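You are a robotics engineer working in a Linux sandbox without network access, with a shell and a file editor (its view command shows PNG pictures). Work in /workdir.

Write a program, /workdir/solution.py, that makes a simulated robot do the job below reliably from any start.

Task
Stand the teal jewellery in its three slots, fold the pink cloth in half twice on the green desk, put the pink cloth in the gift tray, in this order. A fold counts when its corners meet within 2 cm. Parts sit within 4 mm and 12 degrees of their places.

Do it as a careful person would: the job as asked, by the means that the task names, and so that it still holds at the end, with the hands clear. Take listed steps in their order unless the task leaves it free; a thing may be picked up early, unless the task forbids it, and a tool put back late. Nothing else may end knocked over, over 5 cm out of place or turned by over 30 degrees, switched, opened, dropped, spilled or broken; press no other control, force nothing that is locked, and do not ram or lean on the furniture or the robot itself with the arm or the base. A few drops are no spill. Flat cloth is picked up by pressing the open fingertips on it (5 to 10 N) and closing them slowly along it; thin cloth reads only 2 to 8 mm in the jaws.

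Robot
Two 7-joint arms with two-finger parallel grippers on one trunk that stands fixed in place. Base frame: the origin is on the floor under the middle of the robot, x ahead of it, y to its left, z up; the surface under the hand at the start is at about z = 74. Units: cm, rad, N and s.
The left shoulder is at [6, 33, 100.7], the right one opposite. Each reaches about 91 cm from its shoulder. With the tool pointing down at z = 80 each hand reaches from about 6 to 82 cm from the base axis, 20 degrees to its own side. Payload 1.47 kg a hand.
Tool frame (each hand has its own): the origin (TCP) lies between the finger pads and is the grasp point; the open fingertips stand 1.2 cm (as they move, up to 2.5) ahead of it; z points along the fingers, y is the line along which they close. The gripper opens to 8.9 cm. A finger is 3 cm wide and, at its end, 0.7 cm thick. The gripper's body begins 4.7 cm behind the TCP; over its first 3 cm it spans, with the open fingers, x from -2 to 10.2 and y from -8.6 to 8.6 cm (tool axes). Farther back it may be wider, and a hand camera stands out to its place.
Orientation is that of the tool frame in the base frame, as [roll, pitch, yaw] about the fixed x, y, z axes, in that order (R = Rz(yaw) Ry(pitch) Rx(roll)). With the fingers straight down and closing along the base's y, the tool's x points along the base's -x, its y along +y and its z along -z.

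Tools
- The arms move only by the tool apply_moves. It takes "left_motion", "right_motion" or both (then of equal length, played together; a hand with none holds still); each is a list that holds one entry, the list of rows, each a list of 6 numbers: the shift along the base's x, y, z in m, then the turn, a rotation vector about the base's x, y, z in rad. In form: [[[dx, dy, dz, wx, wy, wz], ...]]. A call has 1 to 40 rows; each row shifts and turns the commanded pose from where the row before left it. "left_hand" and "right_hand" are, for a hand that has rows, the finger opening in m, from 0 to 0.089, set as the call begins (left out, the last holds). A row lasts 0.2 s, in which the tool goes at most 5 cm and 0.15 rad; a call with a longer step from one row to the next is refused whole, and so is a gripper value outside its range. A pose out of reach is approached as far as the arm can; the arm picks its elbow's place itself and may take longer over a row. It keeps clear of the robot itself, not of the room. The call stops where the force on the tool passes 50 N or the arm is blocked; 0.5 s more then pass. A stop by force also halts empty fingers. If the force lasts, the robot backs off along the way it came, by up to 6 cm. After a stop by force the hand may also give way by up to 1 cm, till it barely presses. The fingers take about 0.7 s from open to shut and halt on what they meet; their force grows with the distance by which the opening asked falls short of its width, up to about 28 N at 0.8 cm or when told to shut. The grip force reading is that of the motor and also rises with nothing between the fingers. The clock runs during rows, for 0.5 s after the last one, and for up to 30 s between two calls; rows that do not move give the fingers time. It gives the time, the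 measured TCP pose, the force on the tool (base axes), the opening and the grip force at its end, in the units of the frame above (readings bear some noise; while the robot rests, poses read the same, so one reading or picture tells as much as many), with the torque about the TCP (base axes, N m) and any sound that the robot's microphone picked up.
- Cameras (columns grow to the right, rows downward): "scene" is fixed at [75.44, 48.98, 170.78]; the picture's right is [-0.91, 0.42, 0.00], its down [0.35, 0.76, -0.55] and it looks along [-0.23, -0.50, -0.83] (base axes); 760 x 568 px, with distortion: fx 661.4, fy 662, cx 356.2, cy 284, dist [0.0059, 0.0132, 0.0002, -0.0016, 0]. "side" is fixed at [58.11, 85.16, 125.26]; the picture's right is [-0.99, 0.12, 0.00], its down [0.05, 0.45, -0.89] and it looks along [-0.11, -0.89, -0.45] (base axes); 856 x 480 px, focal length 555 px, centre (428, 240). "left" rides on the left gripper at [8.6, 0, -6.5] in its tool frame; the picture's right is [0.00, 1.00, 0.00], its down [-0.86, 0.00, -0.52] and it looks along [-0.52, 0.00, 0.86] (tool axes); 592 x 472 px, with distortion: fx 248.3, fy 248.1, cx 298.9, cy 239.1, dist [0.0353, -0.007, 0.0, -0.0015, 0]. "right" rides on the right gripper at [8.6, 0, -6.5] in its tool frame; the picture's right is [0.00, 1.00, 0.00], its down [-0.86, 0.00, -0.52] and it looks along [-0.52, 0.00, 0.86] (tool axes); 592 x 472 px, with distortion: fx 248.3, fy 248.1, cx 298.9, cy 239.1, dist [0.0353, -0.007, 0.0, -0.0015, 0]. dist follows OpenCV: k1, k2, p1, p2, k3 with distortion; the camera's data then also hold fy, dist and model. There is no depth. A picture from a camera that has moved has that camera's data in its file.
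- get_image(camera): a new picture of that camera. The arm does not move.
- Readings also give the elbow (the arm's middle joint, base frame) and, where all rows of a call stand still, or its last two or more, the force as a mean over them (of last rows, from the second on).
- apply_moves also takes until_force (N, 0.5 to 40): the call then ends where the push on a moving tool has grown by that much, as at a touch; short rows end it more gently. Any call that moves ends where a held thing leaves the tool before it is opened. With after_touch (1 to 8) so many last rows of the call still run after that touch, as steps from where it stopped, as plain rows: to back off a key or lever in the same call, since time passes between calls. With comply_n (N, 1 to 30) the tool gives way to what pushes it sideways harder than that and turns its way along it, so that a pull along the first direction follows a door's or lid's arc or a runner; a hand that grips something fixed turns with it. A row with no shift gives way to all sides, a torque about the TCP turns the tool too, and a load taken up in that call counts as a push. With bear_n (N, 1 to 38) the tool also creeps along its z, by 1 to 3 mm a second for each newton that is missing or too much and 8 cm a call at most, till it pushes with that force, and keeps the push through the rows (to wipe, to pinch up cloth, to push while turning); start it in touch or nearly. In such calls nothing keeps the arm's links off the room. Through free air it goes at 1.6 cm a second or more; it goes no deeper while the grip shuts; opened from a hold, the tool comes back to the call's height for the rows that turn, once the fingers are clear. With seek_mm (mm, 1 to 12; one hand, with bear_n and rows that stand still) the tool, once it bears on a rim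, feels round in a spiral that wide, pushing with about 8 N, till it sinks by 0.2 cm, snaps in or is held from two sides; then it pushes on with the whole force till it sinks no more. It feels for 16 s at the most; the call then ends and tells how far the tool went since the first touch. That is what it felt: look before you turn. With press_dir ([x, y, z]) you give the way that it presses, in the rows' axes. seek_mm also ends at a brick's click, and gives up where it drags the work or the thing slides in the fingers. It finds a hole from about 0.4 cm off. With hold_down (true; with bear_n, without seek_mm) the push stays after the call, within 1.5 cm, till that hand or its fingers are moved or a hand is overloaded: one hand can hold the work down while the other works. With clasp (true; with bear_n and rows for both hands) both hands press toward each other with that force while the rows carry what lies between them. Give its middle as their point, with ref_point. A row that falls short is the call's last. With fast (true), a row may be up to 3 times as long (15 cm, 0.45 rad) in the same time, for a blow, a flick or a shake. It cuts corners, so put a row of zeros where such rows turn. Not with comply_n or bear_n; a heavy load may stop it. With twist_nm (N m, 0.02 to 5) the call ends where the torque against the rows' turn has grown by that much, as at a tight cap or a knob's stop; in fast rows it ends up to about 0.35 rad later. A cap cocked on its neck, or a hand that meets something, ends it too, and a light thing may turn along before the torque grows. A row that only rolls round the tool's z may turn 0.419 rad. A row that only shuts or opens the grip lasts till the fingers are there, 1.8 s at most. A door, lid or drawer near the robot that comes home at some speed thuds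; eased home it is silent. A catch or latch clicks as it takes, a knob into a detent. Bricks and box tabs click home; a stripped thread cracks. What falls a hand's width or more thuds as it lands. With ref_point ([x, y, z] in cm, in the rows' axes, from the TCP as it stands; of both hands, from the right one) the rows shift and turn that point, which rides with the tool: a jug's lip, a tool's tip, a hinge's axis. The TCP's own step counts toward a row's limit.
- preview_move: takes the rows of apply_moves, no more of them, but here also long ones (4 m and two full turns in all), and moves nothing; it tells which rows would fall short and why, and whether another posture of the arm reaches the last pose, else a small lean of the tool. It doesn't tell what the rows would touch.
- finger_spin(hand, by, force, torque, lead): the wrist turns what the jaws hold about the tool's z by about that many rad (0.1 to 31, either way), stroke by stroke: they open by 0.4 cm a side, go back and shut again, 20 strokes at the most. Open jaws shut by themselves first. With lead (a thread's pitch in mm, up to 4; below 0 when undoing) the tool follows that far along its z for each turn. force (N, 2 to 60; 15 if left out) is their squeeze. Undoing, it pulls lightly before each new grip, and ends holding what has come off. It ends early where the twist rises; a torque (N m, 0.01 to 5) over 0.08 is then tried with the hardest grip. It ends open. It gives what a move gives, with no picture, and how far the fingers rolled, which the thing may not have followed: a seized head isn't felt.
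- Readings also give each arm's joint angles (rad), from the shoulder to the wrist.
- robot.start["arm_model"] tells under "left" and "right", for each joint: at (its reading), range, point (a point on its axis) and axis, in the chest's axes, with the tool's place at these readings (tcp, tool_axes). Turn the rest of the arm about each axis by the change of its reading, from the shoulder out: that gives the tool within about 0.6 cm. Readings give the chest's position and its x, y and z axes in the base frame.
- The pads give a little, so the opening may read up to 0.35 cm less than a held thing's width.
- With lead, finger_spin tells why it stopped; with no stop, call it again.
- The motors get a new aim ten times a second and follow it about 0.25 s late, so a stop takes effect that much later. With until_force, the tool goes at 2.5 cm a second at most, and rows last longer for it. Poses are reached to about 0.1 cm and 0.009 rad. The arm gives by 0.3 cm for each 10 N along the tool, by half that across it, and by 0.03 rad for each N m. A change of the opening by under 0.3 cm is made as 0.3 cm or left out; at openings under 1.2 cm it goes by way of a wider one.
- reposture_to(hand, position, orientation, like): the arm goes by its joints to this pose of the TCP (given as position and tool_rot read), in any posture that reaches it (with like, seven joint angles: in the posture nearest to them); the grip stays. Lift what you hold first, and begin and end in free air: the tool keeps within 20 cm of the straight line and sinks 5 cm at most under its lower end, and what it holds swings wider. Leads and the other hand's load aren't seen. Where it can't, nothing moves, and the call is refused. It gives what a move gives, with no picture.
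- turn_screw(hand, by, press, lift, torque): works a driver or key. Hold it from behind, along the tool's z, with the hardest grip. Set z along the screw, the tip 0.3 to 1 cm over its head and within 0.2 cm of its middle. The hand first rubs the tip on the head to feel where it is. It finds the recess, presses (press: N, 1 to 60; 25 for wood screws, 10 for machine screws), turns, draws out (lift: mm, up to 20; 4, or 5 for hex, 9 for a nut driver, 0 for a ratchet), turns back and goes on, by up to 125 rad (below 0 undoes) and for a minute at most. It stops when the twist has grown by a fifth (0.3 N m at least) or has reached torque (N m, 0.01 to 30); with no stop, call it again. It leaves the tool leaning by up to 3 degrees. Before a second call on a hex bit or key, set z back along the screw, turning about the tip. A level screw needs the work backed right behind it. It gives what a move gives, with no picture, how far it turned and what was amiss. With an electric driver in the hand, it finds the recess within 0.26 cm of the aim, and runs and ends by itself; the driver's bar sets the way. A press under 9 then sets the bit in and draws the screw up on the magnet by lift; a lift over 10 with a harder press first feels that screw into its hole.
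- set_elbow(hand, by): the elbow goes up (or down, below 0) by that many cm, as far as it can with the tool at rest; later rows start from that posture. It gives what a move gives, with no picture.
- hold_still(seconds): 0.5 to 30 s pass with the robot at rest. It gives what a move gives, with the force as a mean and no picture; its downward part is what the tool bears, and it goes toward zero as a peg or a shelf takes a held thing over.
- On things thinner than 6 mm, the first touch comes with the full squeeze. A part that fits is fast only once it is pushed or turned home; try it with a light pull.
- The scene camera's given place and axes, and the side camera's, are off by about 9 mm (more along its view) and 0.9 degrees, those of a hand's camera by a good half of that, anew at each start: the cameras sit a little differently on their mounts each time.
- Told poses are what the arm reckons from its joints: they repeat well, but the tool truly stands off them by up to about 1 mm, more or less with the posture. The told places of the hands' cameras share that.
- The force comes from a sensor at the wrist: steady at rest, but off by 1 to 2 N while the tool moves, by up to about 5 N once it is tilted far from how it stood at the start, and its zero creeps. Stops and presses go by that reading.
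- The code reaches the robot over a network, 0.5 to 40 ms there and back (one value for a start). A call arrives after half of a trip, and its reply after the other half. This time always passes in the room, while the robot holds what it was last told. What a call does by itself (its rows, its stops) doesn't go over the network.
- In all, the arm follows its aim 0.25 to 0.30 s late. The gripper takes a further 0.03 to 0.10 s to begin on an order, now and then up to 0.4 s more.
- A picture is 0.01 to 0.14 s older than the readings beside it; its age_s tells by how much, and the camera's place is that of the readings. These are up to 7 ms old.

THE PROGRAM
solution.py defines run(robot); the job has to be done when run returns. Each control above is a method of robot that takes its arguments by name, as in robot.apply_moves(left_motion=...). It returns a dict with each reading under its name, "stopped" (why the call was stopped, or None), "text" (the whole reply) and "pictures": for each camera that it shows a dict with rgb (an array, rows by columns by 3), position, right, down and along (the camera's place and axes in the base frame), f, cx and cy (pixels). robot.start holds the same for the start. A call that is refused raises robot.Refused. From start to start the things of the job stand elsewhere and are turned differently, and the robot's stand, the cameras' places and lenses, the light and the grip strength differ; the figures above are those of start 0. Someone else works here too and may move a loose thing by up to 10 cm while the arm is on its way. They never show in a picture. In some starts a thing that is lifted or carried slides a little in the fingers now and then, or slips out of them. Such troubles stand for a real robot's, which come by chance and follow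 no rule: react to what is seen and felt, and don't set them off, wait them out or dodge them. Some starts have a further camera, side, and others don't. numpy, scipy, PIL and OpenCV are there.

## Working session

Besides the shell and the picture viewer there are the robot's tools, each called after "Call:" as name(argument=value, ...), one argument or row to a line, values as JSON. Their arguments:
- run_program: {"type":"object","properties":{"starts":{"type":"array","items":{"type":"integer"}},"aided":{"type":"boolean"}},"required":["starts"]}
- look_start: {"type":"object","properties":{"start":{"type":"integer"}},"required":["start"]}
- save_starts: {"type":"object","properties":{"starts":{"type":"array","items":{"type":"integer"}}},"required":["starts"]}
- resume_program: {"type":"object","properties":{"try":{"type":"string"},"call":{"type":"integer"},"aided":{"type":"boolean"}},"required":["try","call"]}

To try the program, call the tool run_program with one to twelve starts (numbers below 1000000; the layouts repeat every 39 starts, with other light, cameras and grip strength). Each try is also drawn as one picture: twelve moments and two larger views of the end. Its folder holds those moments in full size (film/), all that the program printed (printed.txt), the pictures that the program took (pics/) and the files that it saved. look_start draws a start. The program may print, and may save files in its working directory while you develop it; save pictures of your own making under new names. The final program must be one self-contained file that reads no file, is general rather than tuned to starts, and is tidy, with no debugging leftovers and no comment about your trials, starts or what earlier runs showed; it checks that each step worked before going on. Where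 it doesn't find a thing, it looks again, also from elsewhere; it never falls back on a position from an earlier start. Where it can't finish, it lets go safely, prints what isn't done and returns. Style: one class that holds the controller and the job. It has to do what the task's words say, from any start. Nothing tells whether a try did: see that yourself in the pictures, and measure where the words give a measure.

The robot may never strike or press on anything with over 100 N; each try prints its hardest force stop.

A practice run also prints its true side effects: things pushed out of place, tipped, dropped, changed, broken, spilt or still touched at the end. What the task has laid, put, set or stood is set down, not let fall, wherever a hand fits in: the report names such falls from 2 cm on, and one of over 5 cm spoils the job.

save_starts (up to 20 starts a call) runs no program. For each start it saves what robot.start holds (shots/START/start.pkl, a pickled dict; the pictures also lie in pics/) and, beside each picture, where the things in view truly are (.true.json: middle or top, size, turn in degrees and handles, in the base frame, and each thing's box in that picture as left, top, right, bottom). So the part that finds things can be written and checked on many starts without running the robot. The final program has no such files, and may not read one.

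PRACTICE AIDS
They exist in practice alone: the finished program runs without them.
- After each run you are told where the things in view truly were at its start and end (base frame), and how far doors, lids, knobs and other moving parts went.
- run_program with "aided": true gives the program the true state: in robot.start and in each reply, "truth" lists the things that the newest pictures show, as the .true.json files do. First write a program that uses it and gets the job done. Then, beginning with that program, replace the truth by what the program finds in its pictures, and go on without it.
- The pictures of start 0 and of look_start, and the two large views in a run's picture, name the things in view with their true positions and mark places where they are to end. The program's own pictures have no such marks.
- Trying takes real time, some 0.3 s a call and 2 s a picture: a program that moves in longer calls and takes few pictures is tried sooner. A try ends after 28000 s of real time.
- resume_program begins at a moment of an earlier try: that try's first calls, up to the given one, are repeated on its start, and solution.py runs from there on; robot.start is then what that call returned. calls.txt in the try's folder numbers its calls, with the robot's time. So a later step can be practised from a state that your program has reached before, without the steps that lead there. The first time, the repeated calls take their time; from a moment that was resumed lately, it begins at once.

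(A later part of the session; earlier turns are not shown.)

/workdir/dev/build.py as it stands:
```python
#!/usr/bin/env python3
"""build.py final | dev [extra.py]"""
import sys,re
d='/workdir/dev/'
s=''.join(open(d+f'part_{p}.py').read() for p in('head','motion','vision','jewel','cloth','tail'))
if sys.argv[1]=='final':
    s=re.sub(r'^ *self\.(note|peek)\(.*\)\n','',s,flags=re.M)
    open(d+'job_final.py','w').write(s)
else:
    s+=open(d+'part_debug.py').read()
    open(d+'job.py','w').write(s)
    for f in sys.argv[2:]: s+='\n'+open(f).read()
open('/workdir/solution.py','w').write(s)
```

Call:
run_program(
  starts=[737,742,747,752,757,762,763,767,772,777,782,787],
  aided=false,
)

```text
start 737: the program ran to its end; ended at 1069 s after 589 calls; force stops 0; side effects: none; picture: runs/128_start737/film.png
truly, at the start (base frame, cm): blue gift tray middle [71.8, -16.5, 75.4], turned 21.0 degrees; teal resin bangle middle [55.2, 23.2, 78.2], turned 118.0 degrees; teal resin ring middle [58.7, 16.7, 76.5], turned 118.0 degrees; teal resin pendant middle [61.2, 12.0, 76.7], turned 118.0 degrees; pink cloth middle [72.9, 22.4, 75.9], its own corners [[76.3, 13.1, 74.1], [67.9, 20.2, 74.1], [75.6, 34.0, 74.1], [73.7, 31.6, 77.1]], 22% lying open; green desk top [69.9, -6.2, 74.0], turned -90.0 degrees; gift tray top [73.1, -20.0, 74.4], turned 21.0 degrees; jewellery rest middle [57.7, 18.6, 75.0], turned -62.0 degrees
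truly, at the end (base frame, cm): blue gift tray middle [70.7, -16.2, 75.4], turned 17.0 degrees; teal resin bangle middle [62.2, -8.4, 78.6], turned 17.0 degrees; teal resin ring middle [69.7, -6.1, 76.9], turned 17.0 degrees; teal resin pendant middle [74.7, -4.5, 77.1], turned 17.0 degrees; pink cloth middle [75.9, 22.5, 74.9], its own corners [[68.4, 21.5, 74.1], [67.6, 25.0, 74.3], [64.8, 22.3, 74.7], [76.1, 7.0, 74.3]], 32% lying open; green desk top [69.9, -6.2, 74.0], turned -90.0 degrees; gift tray top [71.8, -19.7, 74.4], turned 17.0 degrees; jewellery rest middle [57.7, 18.5, 75.0], turned -62.0 degrees
truly, parts that move: door lever turns from 0 (shut) to 40 (open) degrees: -0 at the start, -0 to -0 on the way, -0 at the end
Stopped: the practice time is over.
Not done: fold the cloth twice; put the cloth in the tray.

start 742: the program ran to its end; ended at 1194 s after 680 calls; force stops 0; side effects: none; picture: runs/128_start742/film.png
truly, at the start (base frame, cm): blue gift tray middle [66.0, -23.7, 75.4], turned -151.0 degrees; teal resin bangle middle [55.3, 16.2, 78.2], turned 66.0 degrees; teal resin ring middle [52.3, 9.4, 76.5], turned 66.0 degrees; teal resin pendant middle [50.1, 4.6, 76.7], turned 66.0 degrees; pink cloth middle [68.4, 13.4, 75.8], its own corners [[69.6, 4.0, 74.1], [63.6, 10.7, 74.1], [71.7, 24.5, 74.1], [71.1, 21.0, 76.0]], 18% lying open; green desk top [64.9, -11.2, 74.0], turned -90.0 degrees; gift tray top [64.2, -20.5, 74.4], turned -151.0 degrees; jewellery rest middle [53.2, 11.4, 75.0], turned -114.0 degrees
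truly, at the end (base frame, cm): blue gift tray middle [66.2, -23.8, 75.4], turned -151.0 degrees; teal resin bangle middle [75.6, -30.1, 78.6], turned 29.0 degrees; teal resin ring middle [69.1, -33.6, 76.9], turned 29.0 degrees; teal resin pendant middle [64.5, -36.3, 77.1], turned 29.0 degrees; pink cloth middle [59.0, 15.3, 74.2], its own corners [[73.6, 29.1, 74.1], [73.4, 1.0, 74.2], [44.5, 1.2, 74.1], [44.8, 29.4, 74.1]], 95% lying open; green desk top [64.9, -11.2, 74.0], turned -90.0 degrees; gift tray top [64.4, -20.6, 74.4], turned -151.0 degrees
truly, parts that move: door lever turns from 0 (shut) to 40 (open) degrees: -0 at the start, -0 to -0 on the way, -0 at the end
Stopped: the practice time is over.
Not done: fold the cloth twice; put the cloth in the tray.

start 747: the program ran to its end; ended at 689 s after 405 calls; force stops 0; side effects: none; picture: runs/128_start747/film.png
truly, at the start (base frame, cm): blue gift tray middle [68.4, -20.3, 75.4], turned 155.0 degrees; teal resin bangle middle [46.6, 26.4, 78.2], turned 86.0 degrees; teal resin ring middle [46.1, 19.1, 76.5], turned 86.0 degrees; teal resin pendant middle [45.7, 13.8, 76.7], turned 86.0 degrees; pink cloth middle [73.1, 15.8, 75.5], its own corners [[75.1, 4.3, 74.1], [67.6, 14.1, 74.1], [78.5, 26.9, 74.1], [79.1, 24.7, 74.1]], 26% lying open; green desk top [64.9, -6.2, 74.0], turned -90.0 degrees; gift tray top [69.9, -16.9, 74.4], turned 155.0 degrees; jewellery rest middle [46.2, 21.2, 75.0], turned -94.0 degrees
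truly, at the end (base frame, cm): blue gift tray middle [68.4, -20.3, 75.4], turned 155.0 degrees; teal resin bangle middle [69.0, -31.5, 78.6], turned -25.0 degrees; teal resin ring middle [62.3, -28.5, 76.9], turned -25.0 degrees; teal resin pendant middle [57.4, -26.2, 77.1], turned -25.0 degrees; pink cloth middle [69.1, -18.6, 75.1], its own corners [[65.4, -9.8, 75.1], [65.9, -10.2, 74.7], [64.7, -9.7, 74.6], [64.9, -11.6, 74.5]], 24% lying open; green desk top [64.9, -6.2, 74.0], turned -90.0 degrees; gift tray top [70.0, -16.9, 74.4], turned 155.0 degrees; jewellery rest middle [46.3, 21.3, 75.0], turned -94.0 degrees
truly, parts that move: door lever turns from 0 (shut) to 40 (open) degrees: -0 at the start, -0 to -0 on the way, -0 at the end
The job is done.

start 752: the program ran to its end; ended at 1162 s after 617 calls; force stops 1, the hardest at 50 N; side effects: none; picture: runs/128_start752/film.png
truly, at the start (base frame, cm): blue gift tray middle [52.9, -24.8, 75.4], turned -137.0 degrees; teal resin bangle middle [43.0, 14.8, 78.2], turned 88.0 degrees; teal resin ring middle [42.8, 7.4, 76.5], turned 88.0 degrees; teal resin pendant middle [42.6, 2.1, 76.7], turned 88.0 degrees; pink cloth middle [56.4, 11.7, 76.0], its own corners [[62.9, 4.3, 74.1], [53.4, 9.0, 74.2], [58.7, 21.4, 74.1], [53.5, 20.6, 76.4]], 18% lying open; green desk top [49.9, -6.2, 74.0], turned -90.0 degrees; gift tray top [50.4, -22.0, 74.4], turned -137.0 degrees; jewellery rest middle [42.8, 9.5, 75.0], turned -92.0 degrees
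truly, at the end (base frame, cm): blue gift tray middle [54.9, -24.6, 75.4], turned -134.0 degrees; teal resin bangle middle [66.1, -27.3, 78.6], turned 47.0 degrees; teal resin ring middle [60.7, -32.9, 76.9], turned -134.0 degrees; teal resin pendant middle [57.0, -36.7, 77.1], turned 46.0 degrees; pink cloth middle [53.4, -23.2, 75.1], its own corners [[53.9, -13.3, 75.1], [51.9, -15.1, 75.0], [52.9, -15.1, 74.5], [53.8, -14.4, 74.4]], 25% lying open; green desk top [49.9, -6.2, 74.0], turned -90.0 degrees; gift tray top [52.2, -22.0, 74.4], turned -134.0 degrees; jewellery rest middle [42.9, 9.5, 75.0], turned -92.0 degrees
truly, parts that move: door lever turns from 0 (shut) to 40 (open) degrees: -0 at the start, -0 to -0 on the way, -0 at the end
The job is done.

start 757: the program ran to its end; ended at 893 s after 526 calls; force stops 0; side effects: none; picture: runs/128_start757/film.png
truly, at the start (base frame, cm): blue gift tray middle [56.1, -21.0, 75.4], turned 147.0 degrees; teal resin bangle middle [45.3, 25.0, 78.2], turned 65.0 degrees; teal resin ring middle [42.2, 18.3, 76.5], turned 65.0 degrees; teal resin pendant middle [40.0, 13.5, 76.7], turned 65.0 degrees; pink cloth middle [52.6, 15.0, 75.7], its own corners [[55.4, 4.5, 74.1], [47.5, 10.3, 74.1], [55.8, 26.1, 74.1], [56.9, 23.7, 74.1]], 22% lying open; green desk top [54.9, -11.2, 74.0], turned -90.0 degrees; gift tray top [58.1, -17.9, 74.4], turned 147.0 degrees; jewellery rest middle [43.1, 20.3, 75.0], turned -115.0 degrees
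truly, at the end (base frame, cm): blue gift tray middle [54.8, -21.3, 75.4], turned 151.0 degrees; teal resin bangle middle [54.6, -32.5, 78.6], turned -29.0 degrees; teal resin ring middle [48.1, -29.0, 76.9], turned -29.0 degrees; teal resin pendant middle [43.4, -26.5, 77.1], turned -29.0 degrees; pink cloth middle [54.8, -19.9, 75.1], its own corners [[53.3, -11.0, 74.5], [51.9, -10.4, 74.6], [51.5, -10.4, 74.8], [51.8, -14.0, 74.4]], 25% lying open; green desk top [54.9, -11.2, 74.0], turned -90.0 degrees; gift tray top [56.5, -18.0, 74.4], turned 151.0 degrees; jewellery rest middle [43.1, 20.2, 75.0], turned -115.0 degrees
truly, parts that move: door lever turns from 0 (shut) to 40 (open) degrees: -0 at the start, -0 to -0 on the way, -0 at the end
The job is done.

start 762: the program ran to its end; ended at 1114 s after 634 calls; force stops 0; side effects: none; picture: runs/128_start762/film.png
truly, at the start (base frame, cm): blue gift tray middle [55.6, -29.7, 75.4], turned 59.0 degrees; teal resin bangle middle [43.1, 31.4, 78.2], turned 95.0 degrees; teal resin ring middle [43.8, 24.0, 76.5], turned 95.0 degrees; teal resin pendant middle [44.2, 18.7, 76.7], turned 95.0 degrees; pink cloth middle [60.0, 23.4, 75.8], its own corners [[61.9, 13.3, 74.1], [55.4, 21.2, 74.1], [65.5, 33.9, 74.1], [57.7, 30.4, 76.2]], 22% lying open; green desk top [59.9, -6.2, 74.0], turned -90.0 degrees; gift tray top [58.7, -31.6, 74.4], turned 59.0 degrees; jewellery rest middle [43.6, 26.2, 75.0], turned -85.0 degrees
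truly, at the end (base frame, cm): blue gift tray middle [55.6, -29.7, 75.4], turned 59.0 degrees; teal resin bangle middle [44.1, -29.4, 78.6], turned 59.0 degrees; teal resin ring middle [48.1, -22.7, 76.9], turned 59.0 degrees; teal resin pendant middle [50.7, -18.3, 77.1], turned 60.0 degrees; pink cloth middle [49.2, 7.7, 74.3], its own corners [[41.4, 1.5, 74.3], [42.2, 1.5, 74.1], [40.9, 2.3, 74.4], [41.3, 1.8, 74.4]], 25% lying open; green desk top [59.9, -6.2, 74.0], turned -90.0 degrees; gift tray top [58.7, -31.6, 74.4], turned 59.0 degrees; jewellery rest middle [43.6, 26.1, 75.0], turned -85.0 degrees
truly, parts that move: door lever turns from 0 (shut) to 40 (open) degrees: -0 at the start, -0 to -0 on the way, -0 at the end
Stopped: the practice time is over.
Not done: fold the cloth twice; put the cloth in the tray.

start 763: the program ran to its end; ended at 790 s after 444 calls; force stops 0; side effects: none; picture: runs/128_start763/film.png
truly, at the start (base frame, cm): blue gift tray middle [72.6, -28.4, 75.4], turned 76.0 degrees; teal resin bangle middle [63.0, 14.6, 78.2], turned 104.0 degrees; teal resin ring middle [64.8, 7.4, 76.5], turned 104.0 degrees; teal resin pendant middle [66.0, 2.2, 76.7], turned 104.0 degrees; pink cloth middle [81.5, 13.7, 75.7], its own corners [[83.1, 3.3, 74.1], [76.5, 11.1, 74.1], [87.8, 23.8, 74.1], [83.0, 22.5, 77.2]], 22% lying open; green desk top [74.9, -11.2, 74.0], turned -90.0 degrees; gift tray top [76.2, -29.3, 74.4], turned 76.0 degrees; jewellery rest middle [64.2, 9.5, 75.0], turned -76.0 degrees
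truly, at the end (base frame, cm): blue gift tray middle [77.9, 9.4, 75.4], turned 14.0 degrees; teal resin bangle middle [70.4, 17.8, 78.6], turned 14.0 degrees; teal resin ring middle [77.6, 19.7, 76.9], turned 14.0 degrees; teal resin pendant middle [82.8, 20.9, 77.1], turned 14.0 degrees; pink cloth middle [78.5, 7.3, 75.0], its own corners [[73.9, -1.7, 76.2], [74.8, -0.8, 74.7], [74.2, -0.6, 74.6], [74.6, -1.5, 76.4]], 25% lying open; green desk top [74.9, -11.2, 74.0], turned -90.0 degrees; gift tray top [78.7, 5.8, 74.4], turned 14.0 degrees
truly, parts that move: door lever turns from 0 (shut) to 40 (open) degrees: -0 at the start, -0 to -0 on the way, -0 at the end
Stopped: the tray could not be moved.
Not done: stand the pendant in its slot; put the tray back.

start 767: the program ran to its end; ended at 1151 s after 648 calls; force stops 0; side effects: none; picture: runs/128_start767/film.png
truly, at the start (base frame, cm): blue gift tray middle [49.5, -17.7, 75.4], turned -14.0 degrees; teal resin bangle middle [37.5, 26.7, 78.2], turned 100.0 degrees; teal resin ring middle [38.8, 19.4, 76.5], turned 100.0 degrees; teal resin pendant middle [39.7, 14.2, 76.7], turned 100.0 degrees; pink cloth middle [61.8, 19.8, 75.6], its own corners [[64.3, 10.0, 74.1], [56.7, 16.1, 74.1], [64.7, 31.3, 74.1], [68.5, 28.9, 74.1]], 27% lying open; green desk top [54.9, -6.2, 74.0], turned -90.0 degrees; gift tray top [48.6, -21.3, 74.4], turned -14.0 degrees; jewellery rest middle [38.4, 21.5, 75.0], turned -80.0 degrees
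truly, at the end (base frame, cm): blue gift tray middle [50.0, -19.8, 75.4], turned -13.0 degrees; teal resin bangle middle [46.9, -8.8, 78.6], turned -14.0 degrees; teal resin ring middle [54.4, -10.6, 76.9], turned -14.0 degrees; teal resin pendant middle [59.4, -11.7, 77.1], turned -13.0 degrees; pink cloth middle [44.0, 18.2, 74.4], its own corners [[37.6, 10.6, 74.1], [37.5, 11.0, 74.2], [37.2, 11.4, 74.1], [38.0, 11.4, 74.7]], 25% lying open; green desk top [54.9, -6.2, 74.0], turned -90.0 degrees; gift tray top [49.1, -23.4, 74.4], turned -13.0 degrees
truly, parts that move: door lever turns from 0 (shut) to 40 (open) degrees: -0 at the start, -0 to -0 on the way, -0 at the end
Stopped: the practice time is over.
Stopped: the rest could not be moved.
Not done: fold the cloth twice; put the cloth in the tray; put the rest back.

start 772: the program ran to its end; ended at 1072 s after 642 calls; force stops 0; side effects: none; picture: runs/128_start772/film.png
truly, at the start (base frame, cm): blue gift tray middle [56.5, -36.9, 75.4], turned -7.0 degrees; teal resin bangle middle [48.3, 17.0, 78.2], turned 73.0 degrees; teal resin ring middle [46.1, 10.0, 76.5], turned 73.0 degrees; teal resin pendant middle [44.5, 4.9, 76.7], turned 73.0 degrees; pink cloth middle [61.5, 12.1, 75.7], its own corners [[62.5, 1.9, 74.1], [55.5, 10.9, 74.2], [65.6, 21.6, 74.1], [68.4, 19.8, 74.1]], 25% lying open; green desk top [59.9, -11.2, 74.0], turned -90.0 degrees; gift tray top [56.1, -40.5, 74.4], turned -7.0 degrees; jewellery rest middle [46.7, 12.0, 75.0], turned -107.0 degrees
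truly, at the end (base frame, cm): blue gift tray middle [56.5, -36.8, 75.4], turned -6.0 degrees; teal resin bangle middle [51.9, -26.1, 78.6], turned -6.0 degrees; teal resin ring middle [59.6, -27.0, 76.9], turned -6.0 degrees; teal resin pendant middle [64.8, -27.6, 77.1], turned -7.0 degrees; pink cloth middle [52.2, 11.8, 74.2], its own corners [[66.5, 4.9, 74.8], [66.5, 5.0, 74.1], [37.0, 5.2, 74.1], [37.8, 4.9, 74.9]], 49% lying open; green desk top [59.9, -11.2, 74.0], turned -90.0 degrees; gift tray top [56.0, -40.5, 74.4], turned -6.0 degrees; jewellery rest middle [46.8, 12.0, 75.1], turned -108.0 degrees
truly, parts that move: door lever turns from 0 (shut) to 40 (open) degrees: -0 at the start, -0 to -0 on the way, -0 at the end
Stopped: the practice time is over.
Not done: fold the cloth twice; put the cloth in the tray.

start 777: the program ran to its end; ended at 581 s after 343 calls; force stops 0; side effects: none; picture: runs/128_start777/film.png
truly, at the start (base frame, cm): blue gift tray middle [65.5, -24.6, 75.4], turned 135.0 degrees; teal resin bangle middle [45.4, 23.8, 78.2], turned 92.0 degrees; teal resin ring middle [45.7, 16.4, 76.5], turned 92.0 degrees; teal resin pendant middle [45.9, 11.1, 76.7], turned 92.0 degrees; pink cloth middle [67.6, 22.8, 75.7], its own corners [[72.4, 14.1, 74.1], [63.4, 19.3, 74.1], [68.7, 35.4, 74.1], [62.2, 29.6, 77.6]], 23% lying open; green desk top [64.9, -6.2, 74.0], turned -90.0 degrees; gift tray top [68.1, -22.0, 74.4], turned 135.0 degrees; jewellery rest middle [45.6, 18.5, 75.0], turned -88.0 degrees
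truly, at the end (base frame, cm): blue gift tray middle [65.6, -24.5, 75.4], turned 135.0 degrees; teal resin bangle middle [62.3, -35.2, 78.6], turned -45.0 degrees; teal resin ring middle [57.0, -30.0, 76.9], turned -45.0 degrees; teal resin pendant middle [53.2, -26.3, 77.1], turned -45.0 degrees; pink cloth middle [68.0, -23.0, 75.2], its own corners [[69.6, -13.5, 75.6], [68.5, -14.9, 74.8], [67.9, -13.8, 75.4], [69.3, -13.7, 75.8]], 25% lying open; green desk top [64.9, -6.2, 74.0], turned -90.0 degrees; gift tray top [68.2, -21.8, 74.4], turned 135.0 degrees; jewellery rest middle [45.6, 18.4, 75.0], turned -87.0 degrees
truly, parts that move: door lever turns from 0 (shut) to 40 (open) degrees: -0 at the start, -0 to -0 on the way, -0 at the end
The job is done.

start 782: the program ran to its end; ended at 513 s after 296 calls; force stops 0; side effects: none; picture: runs/128_start782/film.png
truly, at the start (base frame, cm): blue gift tray middle [57.7, -38.3, 75.4], turned 175.0 degrees; teal resin bangle middle [45.1, 22.2, 78.2], turned 100.0 degrees; teal resin ring middle [46.4, 14.9, 76.5], turned 100.0 degrees; teal resin pendant middle [47.3, 9.6, 76.7], turned 100.0 degrees; pink cloth middle [66.3, 12.3, 75.5], its own corners [[71.2, -0.1, 74.1], [62.2, 10.0, 74.1], [68.1, 24.8, 74.1], [63.2, 20.2, 77.0]], 22% lying open; green desk top [59.9, -6.2, 74.0], turned -90.0 degrees; gift tray top [58.0, -34.6, 74.4], turned 175.0 degrees; jewellery rest middle [46.0, 17.0, 75.0], turned -80.0 degrees
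truly, at the end (base frame, cm): blue gift tray middle [57.7, -38.3, 75.4], turned 175.0 degrees; teal resin bangle middle [62.0, -48.8, 78.6], turned -6.0 degrees; teal resin ring middle [54.6, -48.0, 76.9], turned -6.0 degrees; teal resin pendant middle [49.3, -47.5, 77.1], turned -6.0 degrees; pink cloth middle [57.8, -35.6, 75.2], its own corners [[63.5, -30.4, 74.6], [65.3, -29.3, 75.7], [65.7, -29.1, 75.2], [64.4, -31.5, 74.7]], 23% lying open; green desk top [59.9, -6.2, 74.0], turned -90.0 degrees; gift tray top [58.1, -34.6, 74.4], turned 175.0 degrees; jewellery rest middle [46.1, 17.0, 75.0], turned -80.0 degrees
truly, parts that move: door lever turns from 0 (shut) to 40 (open) degrees: -0 at the start, -0 to -0 on the way, -0 at the end
The job is done.

start 787: the program ran to its end; ended at 971 s after 560 calls; force stops 0; side effects: none; picture: runs/128_start787/film.png
truly, at the start (base frame, cm): blue gift tray middle [58.6, -27.6, 75.4], turned 28.0 degrees; teal resin bangle middle [50.2, 25.0, 78.2], turned 80.0 degrees; teal resin ring middle [48.9, 17.7, 76.5], turned 80.0 degrees; teal resin pendant middle [47.9, 12.5, 76.7], turned 80.0 degrees; pink cloth middle [63.7, 19.6, 75.8], its own corners [[64.9, 10.0, 74.1], [57.8, 17.9, 74.3], [69.5, 28.0, 74.1], [66.7, 26.6, 76.7]], 18% lying open; green desk top [59.9, -6.2, 74.0], turned -90.0 degrees; gift tray top [60.4, -30.9, 74.4], turned 28.0 degrees; jewellery rest middle [49.2, 19.8, 75.0], turned -100.0 degrees
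truly, at the end (base frame, cm): blue gift tray middle [58.6, -27.6, 75.4], turned 28.0 degrees; teal resin bangle middle [48.8, -21.5, 78.6], turned 28.0 degrees; teal resin ring middle [55.7, -17.9, 76.9], turned 28.0 degrees; teal resin pendant middle [60.4, -15.4, 77.1], turned 28.0 degrees; pink cloth middle [65.2, 16.8, 74.8], its own corners [[67.0, 9.5, 74.2], [58.2, 31.9, 74.1], [54.8, 15.1, 74.1], [68.1, 1.2, 74.1]], 38% lying open; green desk top [59.9, -6.2, 74.0], turned -90.0 degrees; gift tray top [60.4, -30.9, 74.4], turned 28.0 degrees; jewellery rest middle [49.2, 19.9, 75.0], turned -100.0 degrees
truly, parts that move: door lever turns from 0 (shut) to 40 (open) degrees: -0 at the start, -0 to -0 on the way, -0 at the end
Stopped: the practice time is over.
Not done: fold the cloth twice; put the cloth in the tray.
```

```bash
cd /workdir && python3 dev/build.py final && python3 dev/t_lint.py; wc -l solution.py; grep -n "PATIENCE\|class " solution.py | head; ls runs | tail -15
```

```text
/workdir/dev/job_final.py undefined set() attrs set() unused {'__init__'} set()
/tmp/sol_test.py undefined set() attrs {'began'} unused {'__init__'} set()
step 1.01
step 0.5
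step 0.26
True
1620 solution.py
15:PATIENCE = 4500  # seconds after which the cloth is given up
177:class Job:
1049:        if self.now["clock"] > PATIENCE:
1496:        leeway = (self.now["clock"] / PATIENCE) ** 2
127_start691
127_start721
127_start730
128_start737
128_start742
128_start747
128_start752
128_start757
128_start762
128_start763
128_start767
128_start772
128_start777
128_start782
128_start787
```

```bash
cd /workdir && ls runs/128_start763; tail -n 30 runs/128_start763/log.txt | cut -c1-220; echo ------; tail -n 14 runs/128_start767/log.txt | cut -c1-220; grep -n "def " dev/part_cloth.py dev/part_tail.py | cut -c1-140 | tail -70
```

```text
calls.txt
film
film.png
log.txt
pics
printed.txt
solution.py
 518.0 rock [ 0.09 -0.02]
 519.2 rock [0.09 0.01] end
 524.8 shut 0.25 0.2
 543.6 NEAT 1 [ 0.54  0.17 -0.1   0.21] [0.25 0.4  0.43 0.24] 0.5
 555.2 rock [ 0.07 -0.23]
 556.4 rock [ 0.07 -0.15]
 557.5 rock [ 0.06 -0.03]
 558.7 rock [ 0.1  -0.07] end
 560.9 shut 2.27 2.41
 585.7 NEAT 2 [ 0.92  0.09  0.05 -0.13] [0.58 0.23 0.34 0.51] 0.26
 600.7 NEAT 2 [ 0.53  0.25 -0.3   0.16] [0.55 0.21 0.32 0.58] 0.26
 617.6 rock [0.08]
 618.8 rock [0.05]
 619.9 rock [0.07]
 621.1 rock [0.07] end
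 624.1 shut 0.36
 628.2 plan [ 0.91  -inf -2.22  0.7 ]
 662.9 tray [ 71.67 -32.78   1.23] [ 72.29 -32.37   1.26]
 668.3 tray [ 71.7  -32.73   1.23] [ 71.67 -32.78   1.23]
 668.3 reach 9.97
 668.3 NEAT 2 [ 0.81 -0.46 -0.82  0.81] [0.95 1.05 0.86 1.03] 0.25
 700.6 relocated rest [-0.09 -0.11 -0.  ]
 720.3 in slot pendant 0.0
 724.1 in slot ring 0.75
 727.0 in slot bangle 0.86
 742.3 relocated tray [11.88 -0.03 -0.  ]
 756.5 relocated tray [11.86 -0.04 -0.  ]
 771.0 relocated tray [11.88 -0.03 -0.  ]
 785.1 relocated tray [11.87 -0.03 -0.  ]
 790.0 real 2226.72
------
1001.6 rock [-0.01 -0.02] end
1007.2 shut 0.2 0.24
1026.1 NEAT 1 [-0.34  0.53 -0.29 -0.15] [0.26 1.26 0.53 0.23] 0.49
1039.3 rock [ 0.13 -0.07]
1040.5 rock [-0.05 -0.02]
1041.6 rock [-0.01 -0.03]
1042.8 rock [-0.02 -0.01] end
1045.6 shut 2.36 2.4
1079.8 NEAT 2 [ 0.15 -0.15 -0.9  -0.64] [0.56 0.54 0.55 0.41] 0.24
1107.7 relocated rest [ 27.66 -45.43  -0.53]
1121.3 relocated rest [ 27.67 -45.4   -0.53]
1134.6 relocated rest [ 27.66 -45.41  -0.53]
1147.9 relocated rest [ 27.67 -45.41  -0.53]
1150.8 real 3688.72
dev/part_cloth.py:4:    def free_from(self):
dev/part_cloth.py:11:    def bench(self):
dev/part_cloth.py:16:    def cloth_outline(self, views, z=DESK_Z + 0.2):
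dev/part_cloth.py:34:    def look_at_cloth(self):
dev/part_cloth.py:51:    def tips(outline):
dev/part_cloth.py:53:        def bend(points):
dev/part_cloth.py:63:    def quadrangle(outline):
dev/part_cloth.py:80:    def corners(self, outline):
dev/part_cloth.py:87:    def measure(self, outline, folds):
dev/part_cloth.py:93:    def neat(self, outline, folds, slack=0):
dev/part_cloth.py:101:    def leaning(self, hand, point, facing, toward=None, swing=0 * UP, most=70):
dev/part_cloth.py:109:    def unhindered(self, position, axes, opening):
dev/part_cloth.py:116:    def plan_pinch(self, hand, point, facing, lean=0, freedom=(0, 20, -20, 40, -40, 60, -60)):
dev/part_cloth.py:126:    def fingertips(self, hand):
dev/part_cloth.py:129:    def holding(self, hands=SIDE):
dev/part_cloth.py:132:    def press(self, poses, push):
dev/part_cloth.py:140:    def rocking(self, hand):
dev/part_cloth.py:146:    def press_evenly(self, poses, push):
dev/part_cloth.py:161:    def hover(self, poses, *heights):
dev/part_cloth.py:167:    def outward(places):
dev/part_cloth.py:172:    def pinch(self, poses, opening, push, gather=0, narrow=0):
dev/part_cloth.py:195:    def withdraw(self, hands):
dev/part_cloth.py:203:    def smooth_out(self, poses, outward):
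dev/part_cloth.py:210:    def carry(self, path, grips, **options):
dev/part_cloth.py:216:    def pair_paths(self, stations, trail=0, slack=0):
dev/part_cloth.py:233:    def plan_pair(self, spots):
dev/part_cloth.py:250:    def pair_score(self, outline, left, right, held):
dev/part_cloth.py:259:    def choose_pair(self, outline, held, inset):
dev/part_cloth.py:268:    def choose_spot(self, outline):
dev/part_cloth.py:281:    def lay_out(self, grips, path, end):
dev/part_cloth.py:299:    def spread_by_one(self, hand):
dev/part_cloth.py:311:    def spread_by_two(self, middle, length):
dev/part_cloth.py:339:    def spread(self, outline, held=(), stalls=0):
dev/part_cloth.py:364:    def plan_touch(self, hand, corner, middle):
dev/part_cloth.py:371:    def pull_apart(self, corners, pair, by):
dev/part_cloth.py:387:    def square_up(self, outline):
dev/part_cloth.py:406:    def shown(outline):
dev/part_cloth.py:409:    def flatten(self, outline):
dev/part_cloth.py:427:    def draw_down(self, approach, paths):
dev/part_cloth.py:435:    def brush_off(self, beyond):
dev/part_cloth.py:441:    def plan_across(self, corners, grips):
dev/part_cloth.py:449:    def first_fold(self, outline):
dev/part_cloth.py:463:    def second_fold(self, outline):
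dev/part_cloth.py:476:    def notch(self, outline):
dev/part_cloth.py:480:    def even_up(self, outline):
dev/part_cloth.py:492:    def fold_flat_cloth(self, outline):
dev/part_cloth.py:514:    def corner_path(self, end, inward, steps):
dev/part_cloth.py:519:    def take_corner(self, outline):
dev/part_cloth.py:531:    def part_fingers(self, pose):
dev/part_cloth.py:538:    def plan_packing(self):
dev/part_cloth.py:550:    def pack(self, outline):
dev/part_cloth.py:565:    def packed(self):
dev/part_cloth.py:582:    def fold_and_pack(self):
dev/part_tail.py:3:    def let_go(self):
dev/part_tail.py:11:    def attempt(self, *steps):
dev/part_tail.py:22:    def run(self):
dev/part_tail.py:34:def run(robot):
```

View /workdir/runs/128_start763/film.png

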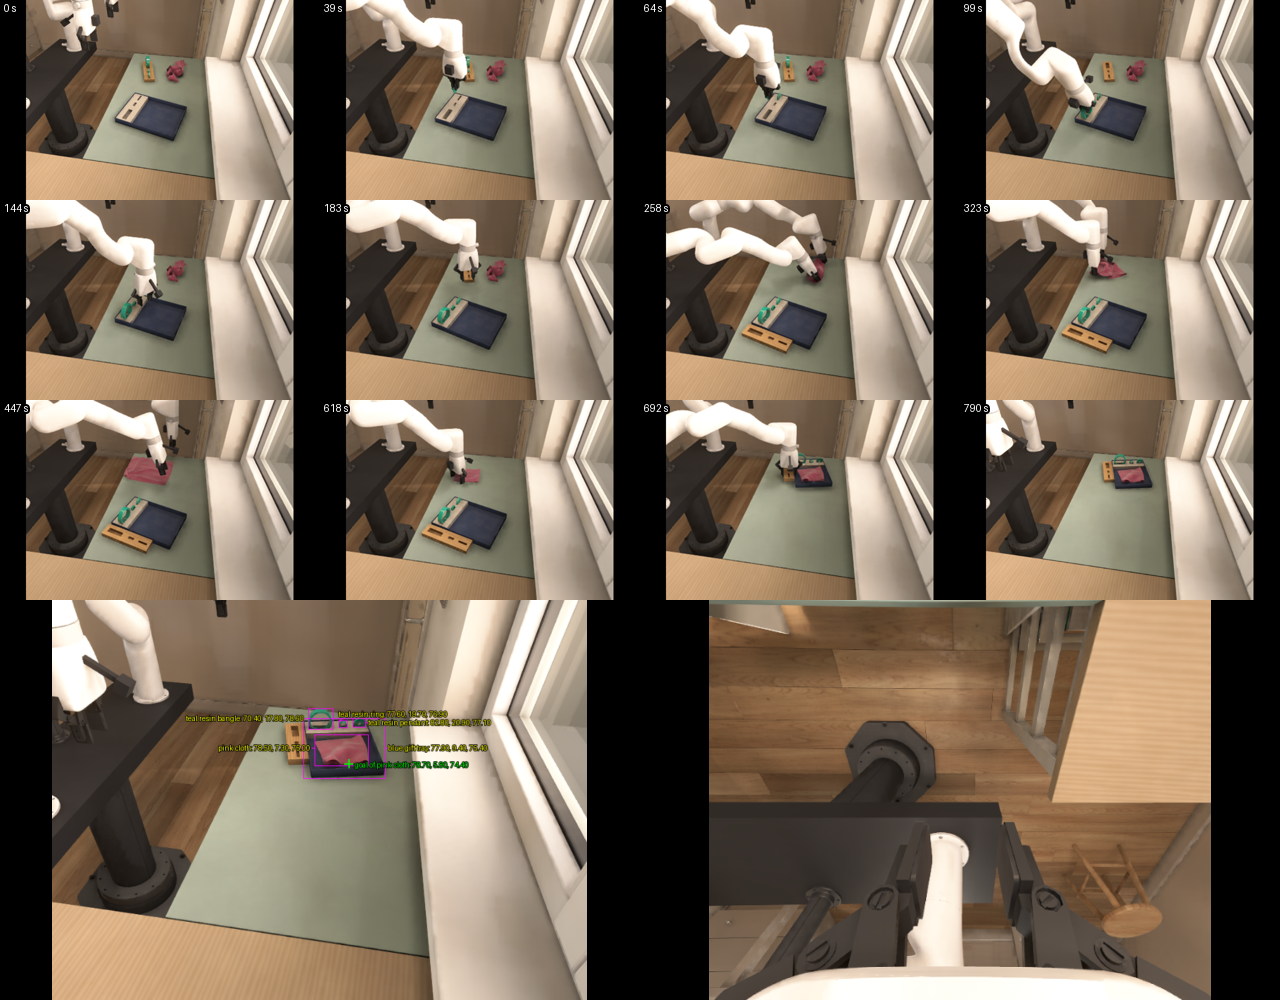

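```bash
cd /workdir && cat runs/128_start763/printed.txt | tail -5 | cut -c1-200; grep -n "relocated\|in slot" runs/128_start763/log.txt | head -30; cat dev/part_tail.py; grep -n "def relocate\|def put_back\|def park\|def make_room\|def shove\|def drag" dev/part_*.py; awk '/def relocate/,/def put_back/' dev/part_jewel.py | head -90; awk '/def put_back/{f=1} f{print; n++} n>16{exit}' dev/part_*.py; sed -n 549,610p dev/part_cloth.py
```

```text
Stopped: the tray could not be moved.
Not done: stand the pendant in its slot; put the tray back.
2:  50.0 in slot pendant 0.7
5:  78.1 in slot ring 0.72
7: 103.8 in slot bangle 0.79
8: 106.6 in slot pendant 0.72
9: 109.1 in slot ring 0.74
10: 111.8 in slot bangle 0.8
11: 160.9 relocated rest [-0.4  52.7  -1.04]
12: 200.9 relocated rest [-0.46 52.43 -1.04]
13: 225.0 relocated rest [-0.54  0.2  -0.01]
96: 700.6 relocated rest [-0.09 -0.11 -0.  ]
97: 720.3 in slot pendant 0.0
98: 724.1 in slot ring 0.75
99: 727.0 in slot bangle 0.86
100: 742.3 relocated tray [11.88 -0.03 -0.  ]
101: 756.5 relocated tray [11.86 -0.04 -0.  ]
102: 771.0 relocated tray [11.88 -0.03 -0.  ]
103: 785.1 relocated tray [11.87 -0.03 -0.  ]
    # ------------------------------------------------------------------- job

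    def let_go(self):
        """Lower whatever the hands still hold till it touches, and release it."""
        for hand in SIDE:
            if self.opening(hand) > 0.11 and self.now[hand + "_gripper_force"] > 6:
                self.go(hand, (at(self.position(hand), DESK_Z + TIP), None), step=0.5, until_force=3)
                self.grip([hand], min(self.opening(hand) + 2, OPEN))
                self.shift(hand, 9 * UP)

    def attempt(self, *steps):
        """Take steps in their order; where one can't be finished, let go and leave out the rest."""
        try:
            for step in steps:
                step()
            return True
        except (RuntimeError, self.robot.Refused) as trouble:
            print(f"Stopped: {trouble}.")
            self.let_go()
            return False

    def run(self):
        finished = self.attempt(self.survey, self.stand_jewellery, self.park_rest, self.fold_and_pack)
        self.attempt(self.put_back)
        if finished:
            self.attempt(self.stand_jewellery)
        self.go_home(*SIDE)
        undone = [f"stand the {name} in its slot" for name in PIECES if name not in self.seated]
        undone += [step for step, done in self.done.items() if not done]
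        undone += [f"put the {name} back" for name in self.origin]
        print(f"Not done: {'; '.join(undone)}." if undone else "The job is done.")


def run(robot):
    Job(robot).run()
dev/part_jewel.py:380:    def relocate(self, name, goal, lift):
dev/part_jewel.py:415:    def park_rest(self):
dev/part_jewel.py:436:    def put_back(self):
    def relocate(self, name, goal, lift):
        """Take hold of the rest or the tray and bring it to the goal pose, `lift` above the desk."""
        thickness = HOLDS[name][0]
        for _ in range(4):
            self.grip(["right"], min(thickness + 3.5, OPEN), rows=1)
            view = self.look_closely(name, *self.plan_hold(name, goal)[0](self.pose[name]), 1, 12)
            if view is None:
                self.locate(name, "right")
                continue
            tool_pose = self.plan_hold(name, goal, view)[0]
            (start, start_axes), (end, end_axes) = tool_pose(self.pose[name]), tool_pose(goal)
            if (self.travel({"right": (start + 3 * UP, start_axes)})
                    and self.go("right", (start, start_axes), step=0.5, until_force=4)):
                self.grip(["right"], max(thickness - 1, 0))
                self.go("right", (start + lift * UP, start_axes), (end + lift * UP, end_axes),
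                        (end + min(lift, 0.8) * UP, end_axes), step=2.5 if lift > 0.5 else 0.7)
                self.go("right", (end - 0.4 * UP, end_axes), step=0.3, until_force=4)
                self.grip(["right"], min(thickness + 3.5, OPEN))
                self.pose[name] = goal
            self.shift("right", 8 * UP, step=2.5)
            self.locate(name, "right")
            error = self.pose[name] - goal
            self.note("relocated", name, error)
            if np.linalg.norm(error[:2]) < 1.5 and abs(np.sin(error[2])) < 0.15:
                return
        raise RuntimeError(f"the {name} could not be moved")

    def lift_between(self, start, goal):
        """How high the rest has to be carried on the straight way between two poses."""
        body = [(x, y, 0) for x in (-10.5, -5, 0, 5, 10.5) for y in (-3, 3)]
        swept = np.array([place(pose, body) for pose in np.linspace(start, goal, 12)])
        if min(np.linalg.norm(swept - at(self.seat(name)[0], 0), axis=-1).min() for name in PIECES) < 9:
            return 10.0
        return 4.5 if gap_to_box(self.pose["tray"], TRAY_HALF, swept).min() < 1.5 else 1.5

    def park_rest(self):
        """Set the empty rest aside, so that the desk's left part is free for the cloth."""
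        desk, tray, rest = (self.pose[name] for name in ("desk", "tray", "rest"))
        body = [(x, y, 0) for x in (-10.5, -5, 0, 5, 10.5) for y in (-3, 3)]
        options = []
        for yaw in rest[2] + np.radians(np.arange(-90, 91, 15)):
            centres = np.mgrid[-22:12:1.5, -42:10:1.5, 0:1].reshape(3, -1).T + at(desk, 0)
            points = centres[:, None] + place((0, 0, yaw), body)
            free = self.on_desk(points, 1).all(1) & (gap_to_box(tray, TRAY_HALF, points).min(1) > 3)
            free &= np.linalg.norm(centres - at(self.seat("bangle")[0], 0), axis=1) > 13
            for centre, reach_left in zip(centres[free], points[free, :, 1].max(1)):
                cost = 3 * max(reach_left - desk[1] + 5, 0) + np.linalg.norm(centre[:2] - rest[:2]) / 5
                options.append((cost + abs(yaw - rest[2]), np.r_[centre[:2], yaw]))
        options = sorted(options, key=lambda option: option[0])[:300]
        options.sort(key=lambda option: option[0] + 1.5 * self.lift_between(rest, option[1]))
        for _, goal in options:
            if self.plan_hold("rest", goal)[1] > 1:
                self.origin["rest"] = rest
                return self.relocate("rest", goal, self.lift_between(rest, goal))
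        raise RuntimeError("there is no room to set the rest aside")

    def put_back(self):
    def put_back(self):
        """Return what was moved aside to where it stood."""
        self.go_home("left")
        for name, goal in list(self.origin.items()):
            if np.linalg.norm((self.pose[name] - goal) * [1, 1, 10]) > 3:
                self.relocate(name, goal, self.lift_between(self.pose[name], goal) if name == "rest" else 0.1)
            del self.origin[name]

    # ---------------------------------------------------------------- motion

    def call(self, control, **arguments):
        reply = getattr(self.robot, control)(**arguments)
        self.now.update(reply)
        return reply

    def position(self, hand):
        return np.array(self.now[hand + "_position"], float)

    def pack(self, outline):
        """Carry the folded cloth by its open corner into the compartment and smooth it; true if it lies there neatly."""
        self.go_home("left")
        self.locate("tray", "right")
        if not self.take_corner(outline):
            return False
        above, first, *path, low, corner, over_ridge, ridge = self.plan_packing()
        self.draw_down({"right": [(at(self.position("right"), above[0][2]), None), above, first]}, {"right": path})
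        self.go("right", low, step=0.5, until_force=5)
        self.part_fingers(corner)
        self.go("right", over_ridge, width=2.4)
        self.hover({"right": ridge}, 1.2)
        self.part_fingers(ridge)
        return self.packed()

    def packed(self):
        """Look whether the cloth lies folded in the tray's compartment."""
        target, views = place(self.pose["tray"], COMPARTMENT), []
        for facing in (-0.9, 0.9):
            self.travel({"right": self.viewpoint("right", target, bearing("right", target) + facing, 22)}, width=OPEN)
            views.append(self.picture("right"))
            pose = self.search(views[-1], "tray")
            self.note("tray", pose, self.pose["tray"])
            if pose is not None:
                self.pose["tray"] = pose
        outline = self.cloth_outline(views, COMPARTMENT[2] + 0.3)
        if outline is None:
            return False
        reach = np.abs(unplace(self.pose["tray"], outline) - COMPARTMENT)[:, :2].max()
        self.note("reach", reach)
        return self.neat(outline, 2, 0.8) and reach < 10.8

    def fold_and_pack(self):
        """Flatten, fold and pack the cloth, and start over wherever it does not come out neat."""
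        while not self.done["put the cloth in the tray"]:
            self.done["fold the cloth twice"] = False
            outline = self.fold_flat_cloth(self.flatten(self.look_at_cloth()))
            if outline is not None:
                self.done["fold the cloth twice"] = True
                self.done["put the cloth in the tray"] = self.pack(outline)
```

```bash
cd /workdir && grep -n "^HOLDS" -A4 dev/part_head.py; head -c 400 runs/128_start763/calls.txt; echo; awk '{t=$0} /./{print}' runs/128_start763/calls.txt | grep -E " (67[0-9]|68[0-9]|69[0-9]|70[0-2])\.[0-9]" | cut -c1-230 | head -40; echo ----; awk '/def plan_hold/{f=1} /def relocate/{exit} f' dev/part_jewel.py; awk '/def locate/{f=1} f{print; n++} n>24{exit}' dev/part_vision.py dev/part_jewel.py
```

```text
57:HOLDS = {
58-    "rest": (6.0, [((x, 0, 74.4), flip) for x in (0, 3, -3, 5.5, -5.5) for flip in (0, np.pi)]),
59-    "tray": (0.4, [((x, y, 75.0), facing + flip) for flip in (0, np.pi)
60-                   for x, y, facing in ((10.1, -4, np.pi / 2), (-10.1, -4, np.pi / 2), (0, -13.8, 0))]),
61-}
1 4.3 s reposture_to
2 4.3 s get_image
3 8.4 s reposture_to
4 8.4 s get_image
5 10.9 s apply_moves
6 10.9 s get_image
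7 11.3 s get_image
8 15.7 s apply_moves
9 15.7 s get_image
10 15.8 s get_image
11 20.9 s apply_moves
12 21.0 s get_image
13 21.1 s get_image
14 26.4 s apply_moves
15 29.5 s apply_moves
16 30.5 s hold_still
17 30.5 s get_image
18 31.9 s apply_moves
19 34.1 s apply_moves
20 35.7 s ap
375 670.7 s apply_moves
376 671.5 s apply_moves
377 674.5 s apply_moves
378 675.5 s hold_still
379 675.5 s get_image
380 677.1 s apply_moves
381 679.1 s apply_moves
382 685.1 s apply_moves
383 691.6 s apply_moves
384 693.3 s apply_moves
385 694.9 s apply_moves
386 696.2 s apply_moves
387 700.6 s apply_moves
388 700.6 s get_image
389 702.3 s apply_moves
----
    def plan_hold(self, name, goal, view=None):
        """The best hold for bringing a thing to a goal pose: a function from pose to tool pose, and what it spares.

        Holds at which the view shows cloth between the fingers are shunned.
        """
        def hold(point, facing, tilt):
            def tool_pose(pose):
                axes = tool(pose[2] + facing, tilt)
                return place(pose, point) + FINGER * np.sin(tilt) * UP - (TIP - 0.2) * axes[:, 2], axes

            position, axes = tool_pose(self.pose[name])
            cloth = self.sample(view["pink"], self.project(view, position + jaws @ axes.T)).mean() if view else 0
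            spares = (self.spare("right", *tool_pose(pose), opening, 8) for pose in (self.pose[name], goal))
            return tool_pose, min(2.0, *spares) - 6 * cloth

        thickness, holds = HOLDS[name]
        opening = min(thickness + 3.5, OPEN)
        jaws = np.array([[(x, y * (opening / 2 + 0.7), TIP) for x in (-2, 0, 2) for y in np.linspace(-1, 1, 15)]])
        return max((hold(point, facing, tilt) for tilt in np.radians([0, 10, 20, 30]) for point, facing in holds),
                   key=lambda option: option[1])

    def locate(self, name, hand):
        """Find the rest or the tray anew: from above its last place, then from across the desk."""
        middle = self.pose["desk"][1]
        poses = [self.overview(hand, middle + SIDE[hand] * y) for y in (20, 5, 32)]
        if name in self.pose:
            target = at(self.pose[name], DESK_Z)
            poses.insert(0, self.viewpoint(hand, target, bearing(hand, target), 24))
        for goal in poses:
            self.travel({hand: goal})
            pose = self.search(self.picture(hand), name)
            if pose is not None:
                self.pose[name] = pose
                return
        raise RuntimeError(f"the {name} was not found")

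    def survey(self):
        """Find the desk, the rest and the tray, and learn how the hand cameras sit on their mounts."""
        views = [self.view(hand, self.now["pictures"][hand]) for hand in SIDE]
        for ahead, aside, tilt in ((36, 22, 20), (32, 32, 35), (44, 16, 10)):
            for hand in SIDE:
                self.unwind(hand, np.array([ahead, aside * SIDE[hand], 105.0]), tool(0, np.radians(tilt)))
                views.append(self.picture(hand))
            desk = self.find_desk(views)
            if desk is not None:
                break
```

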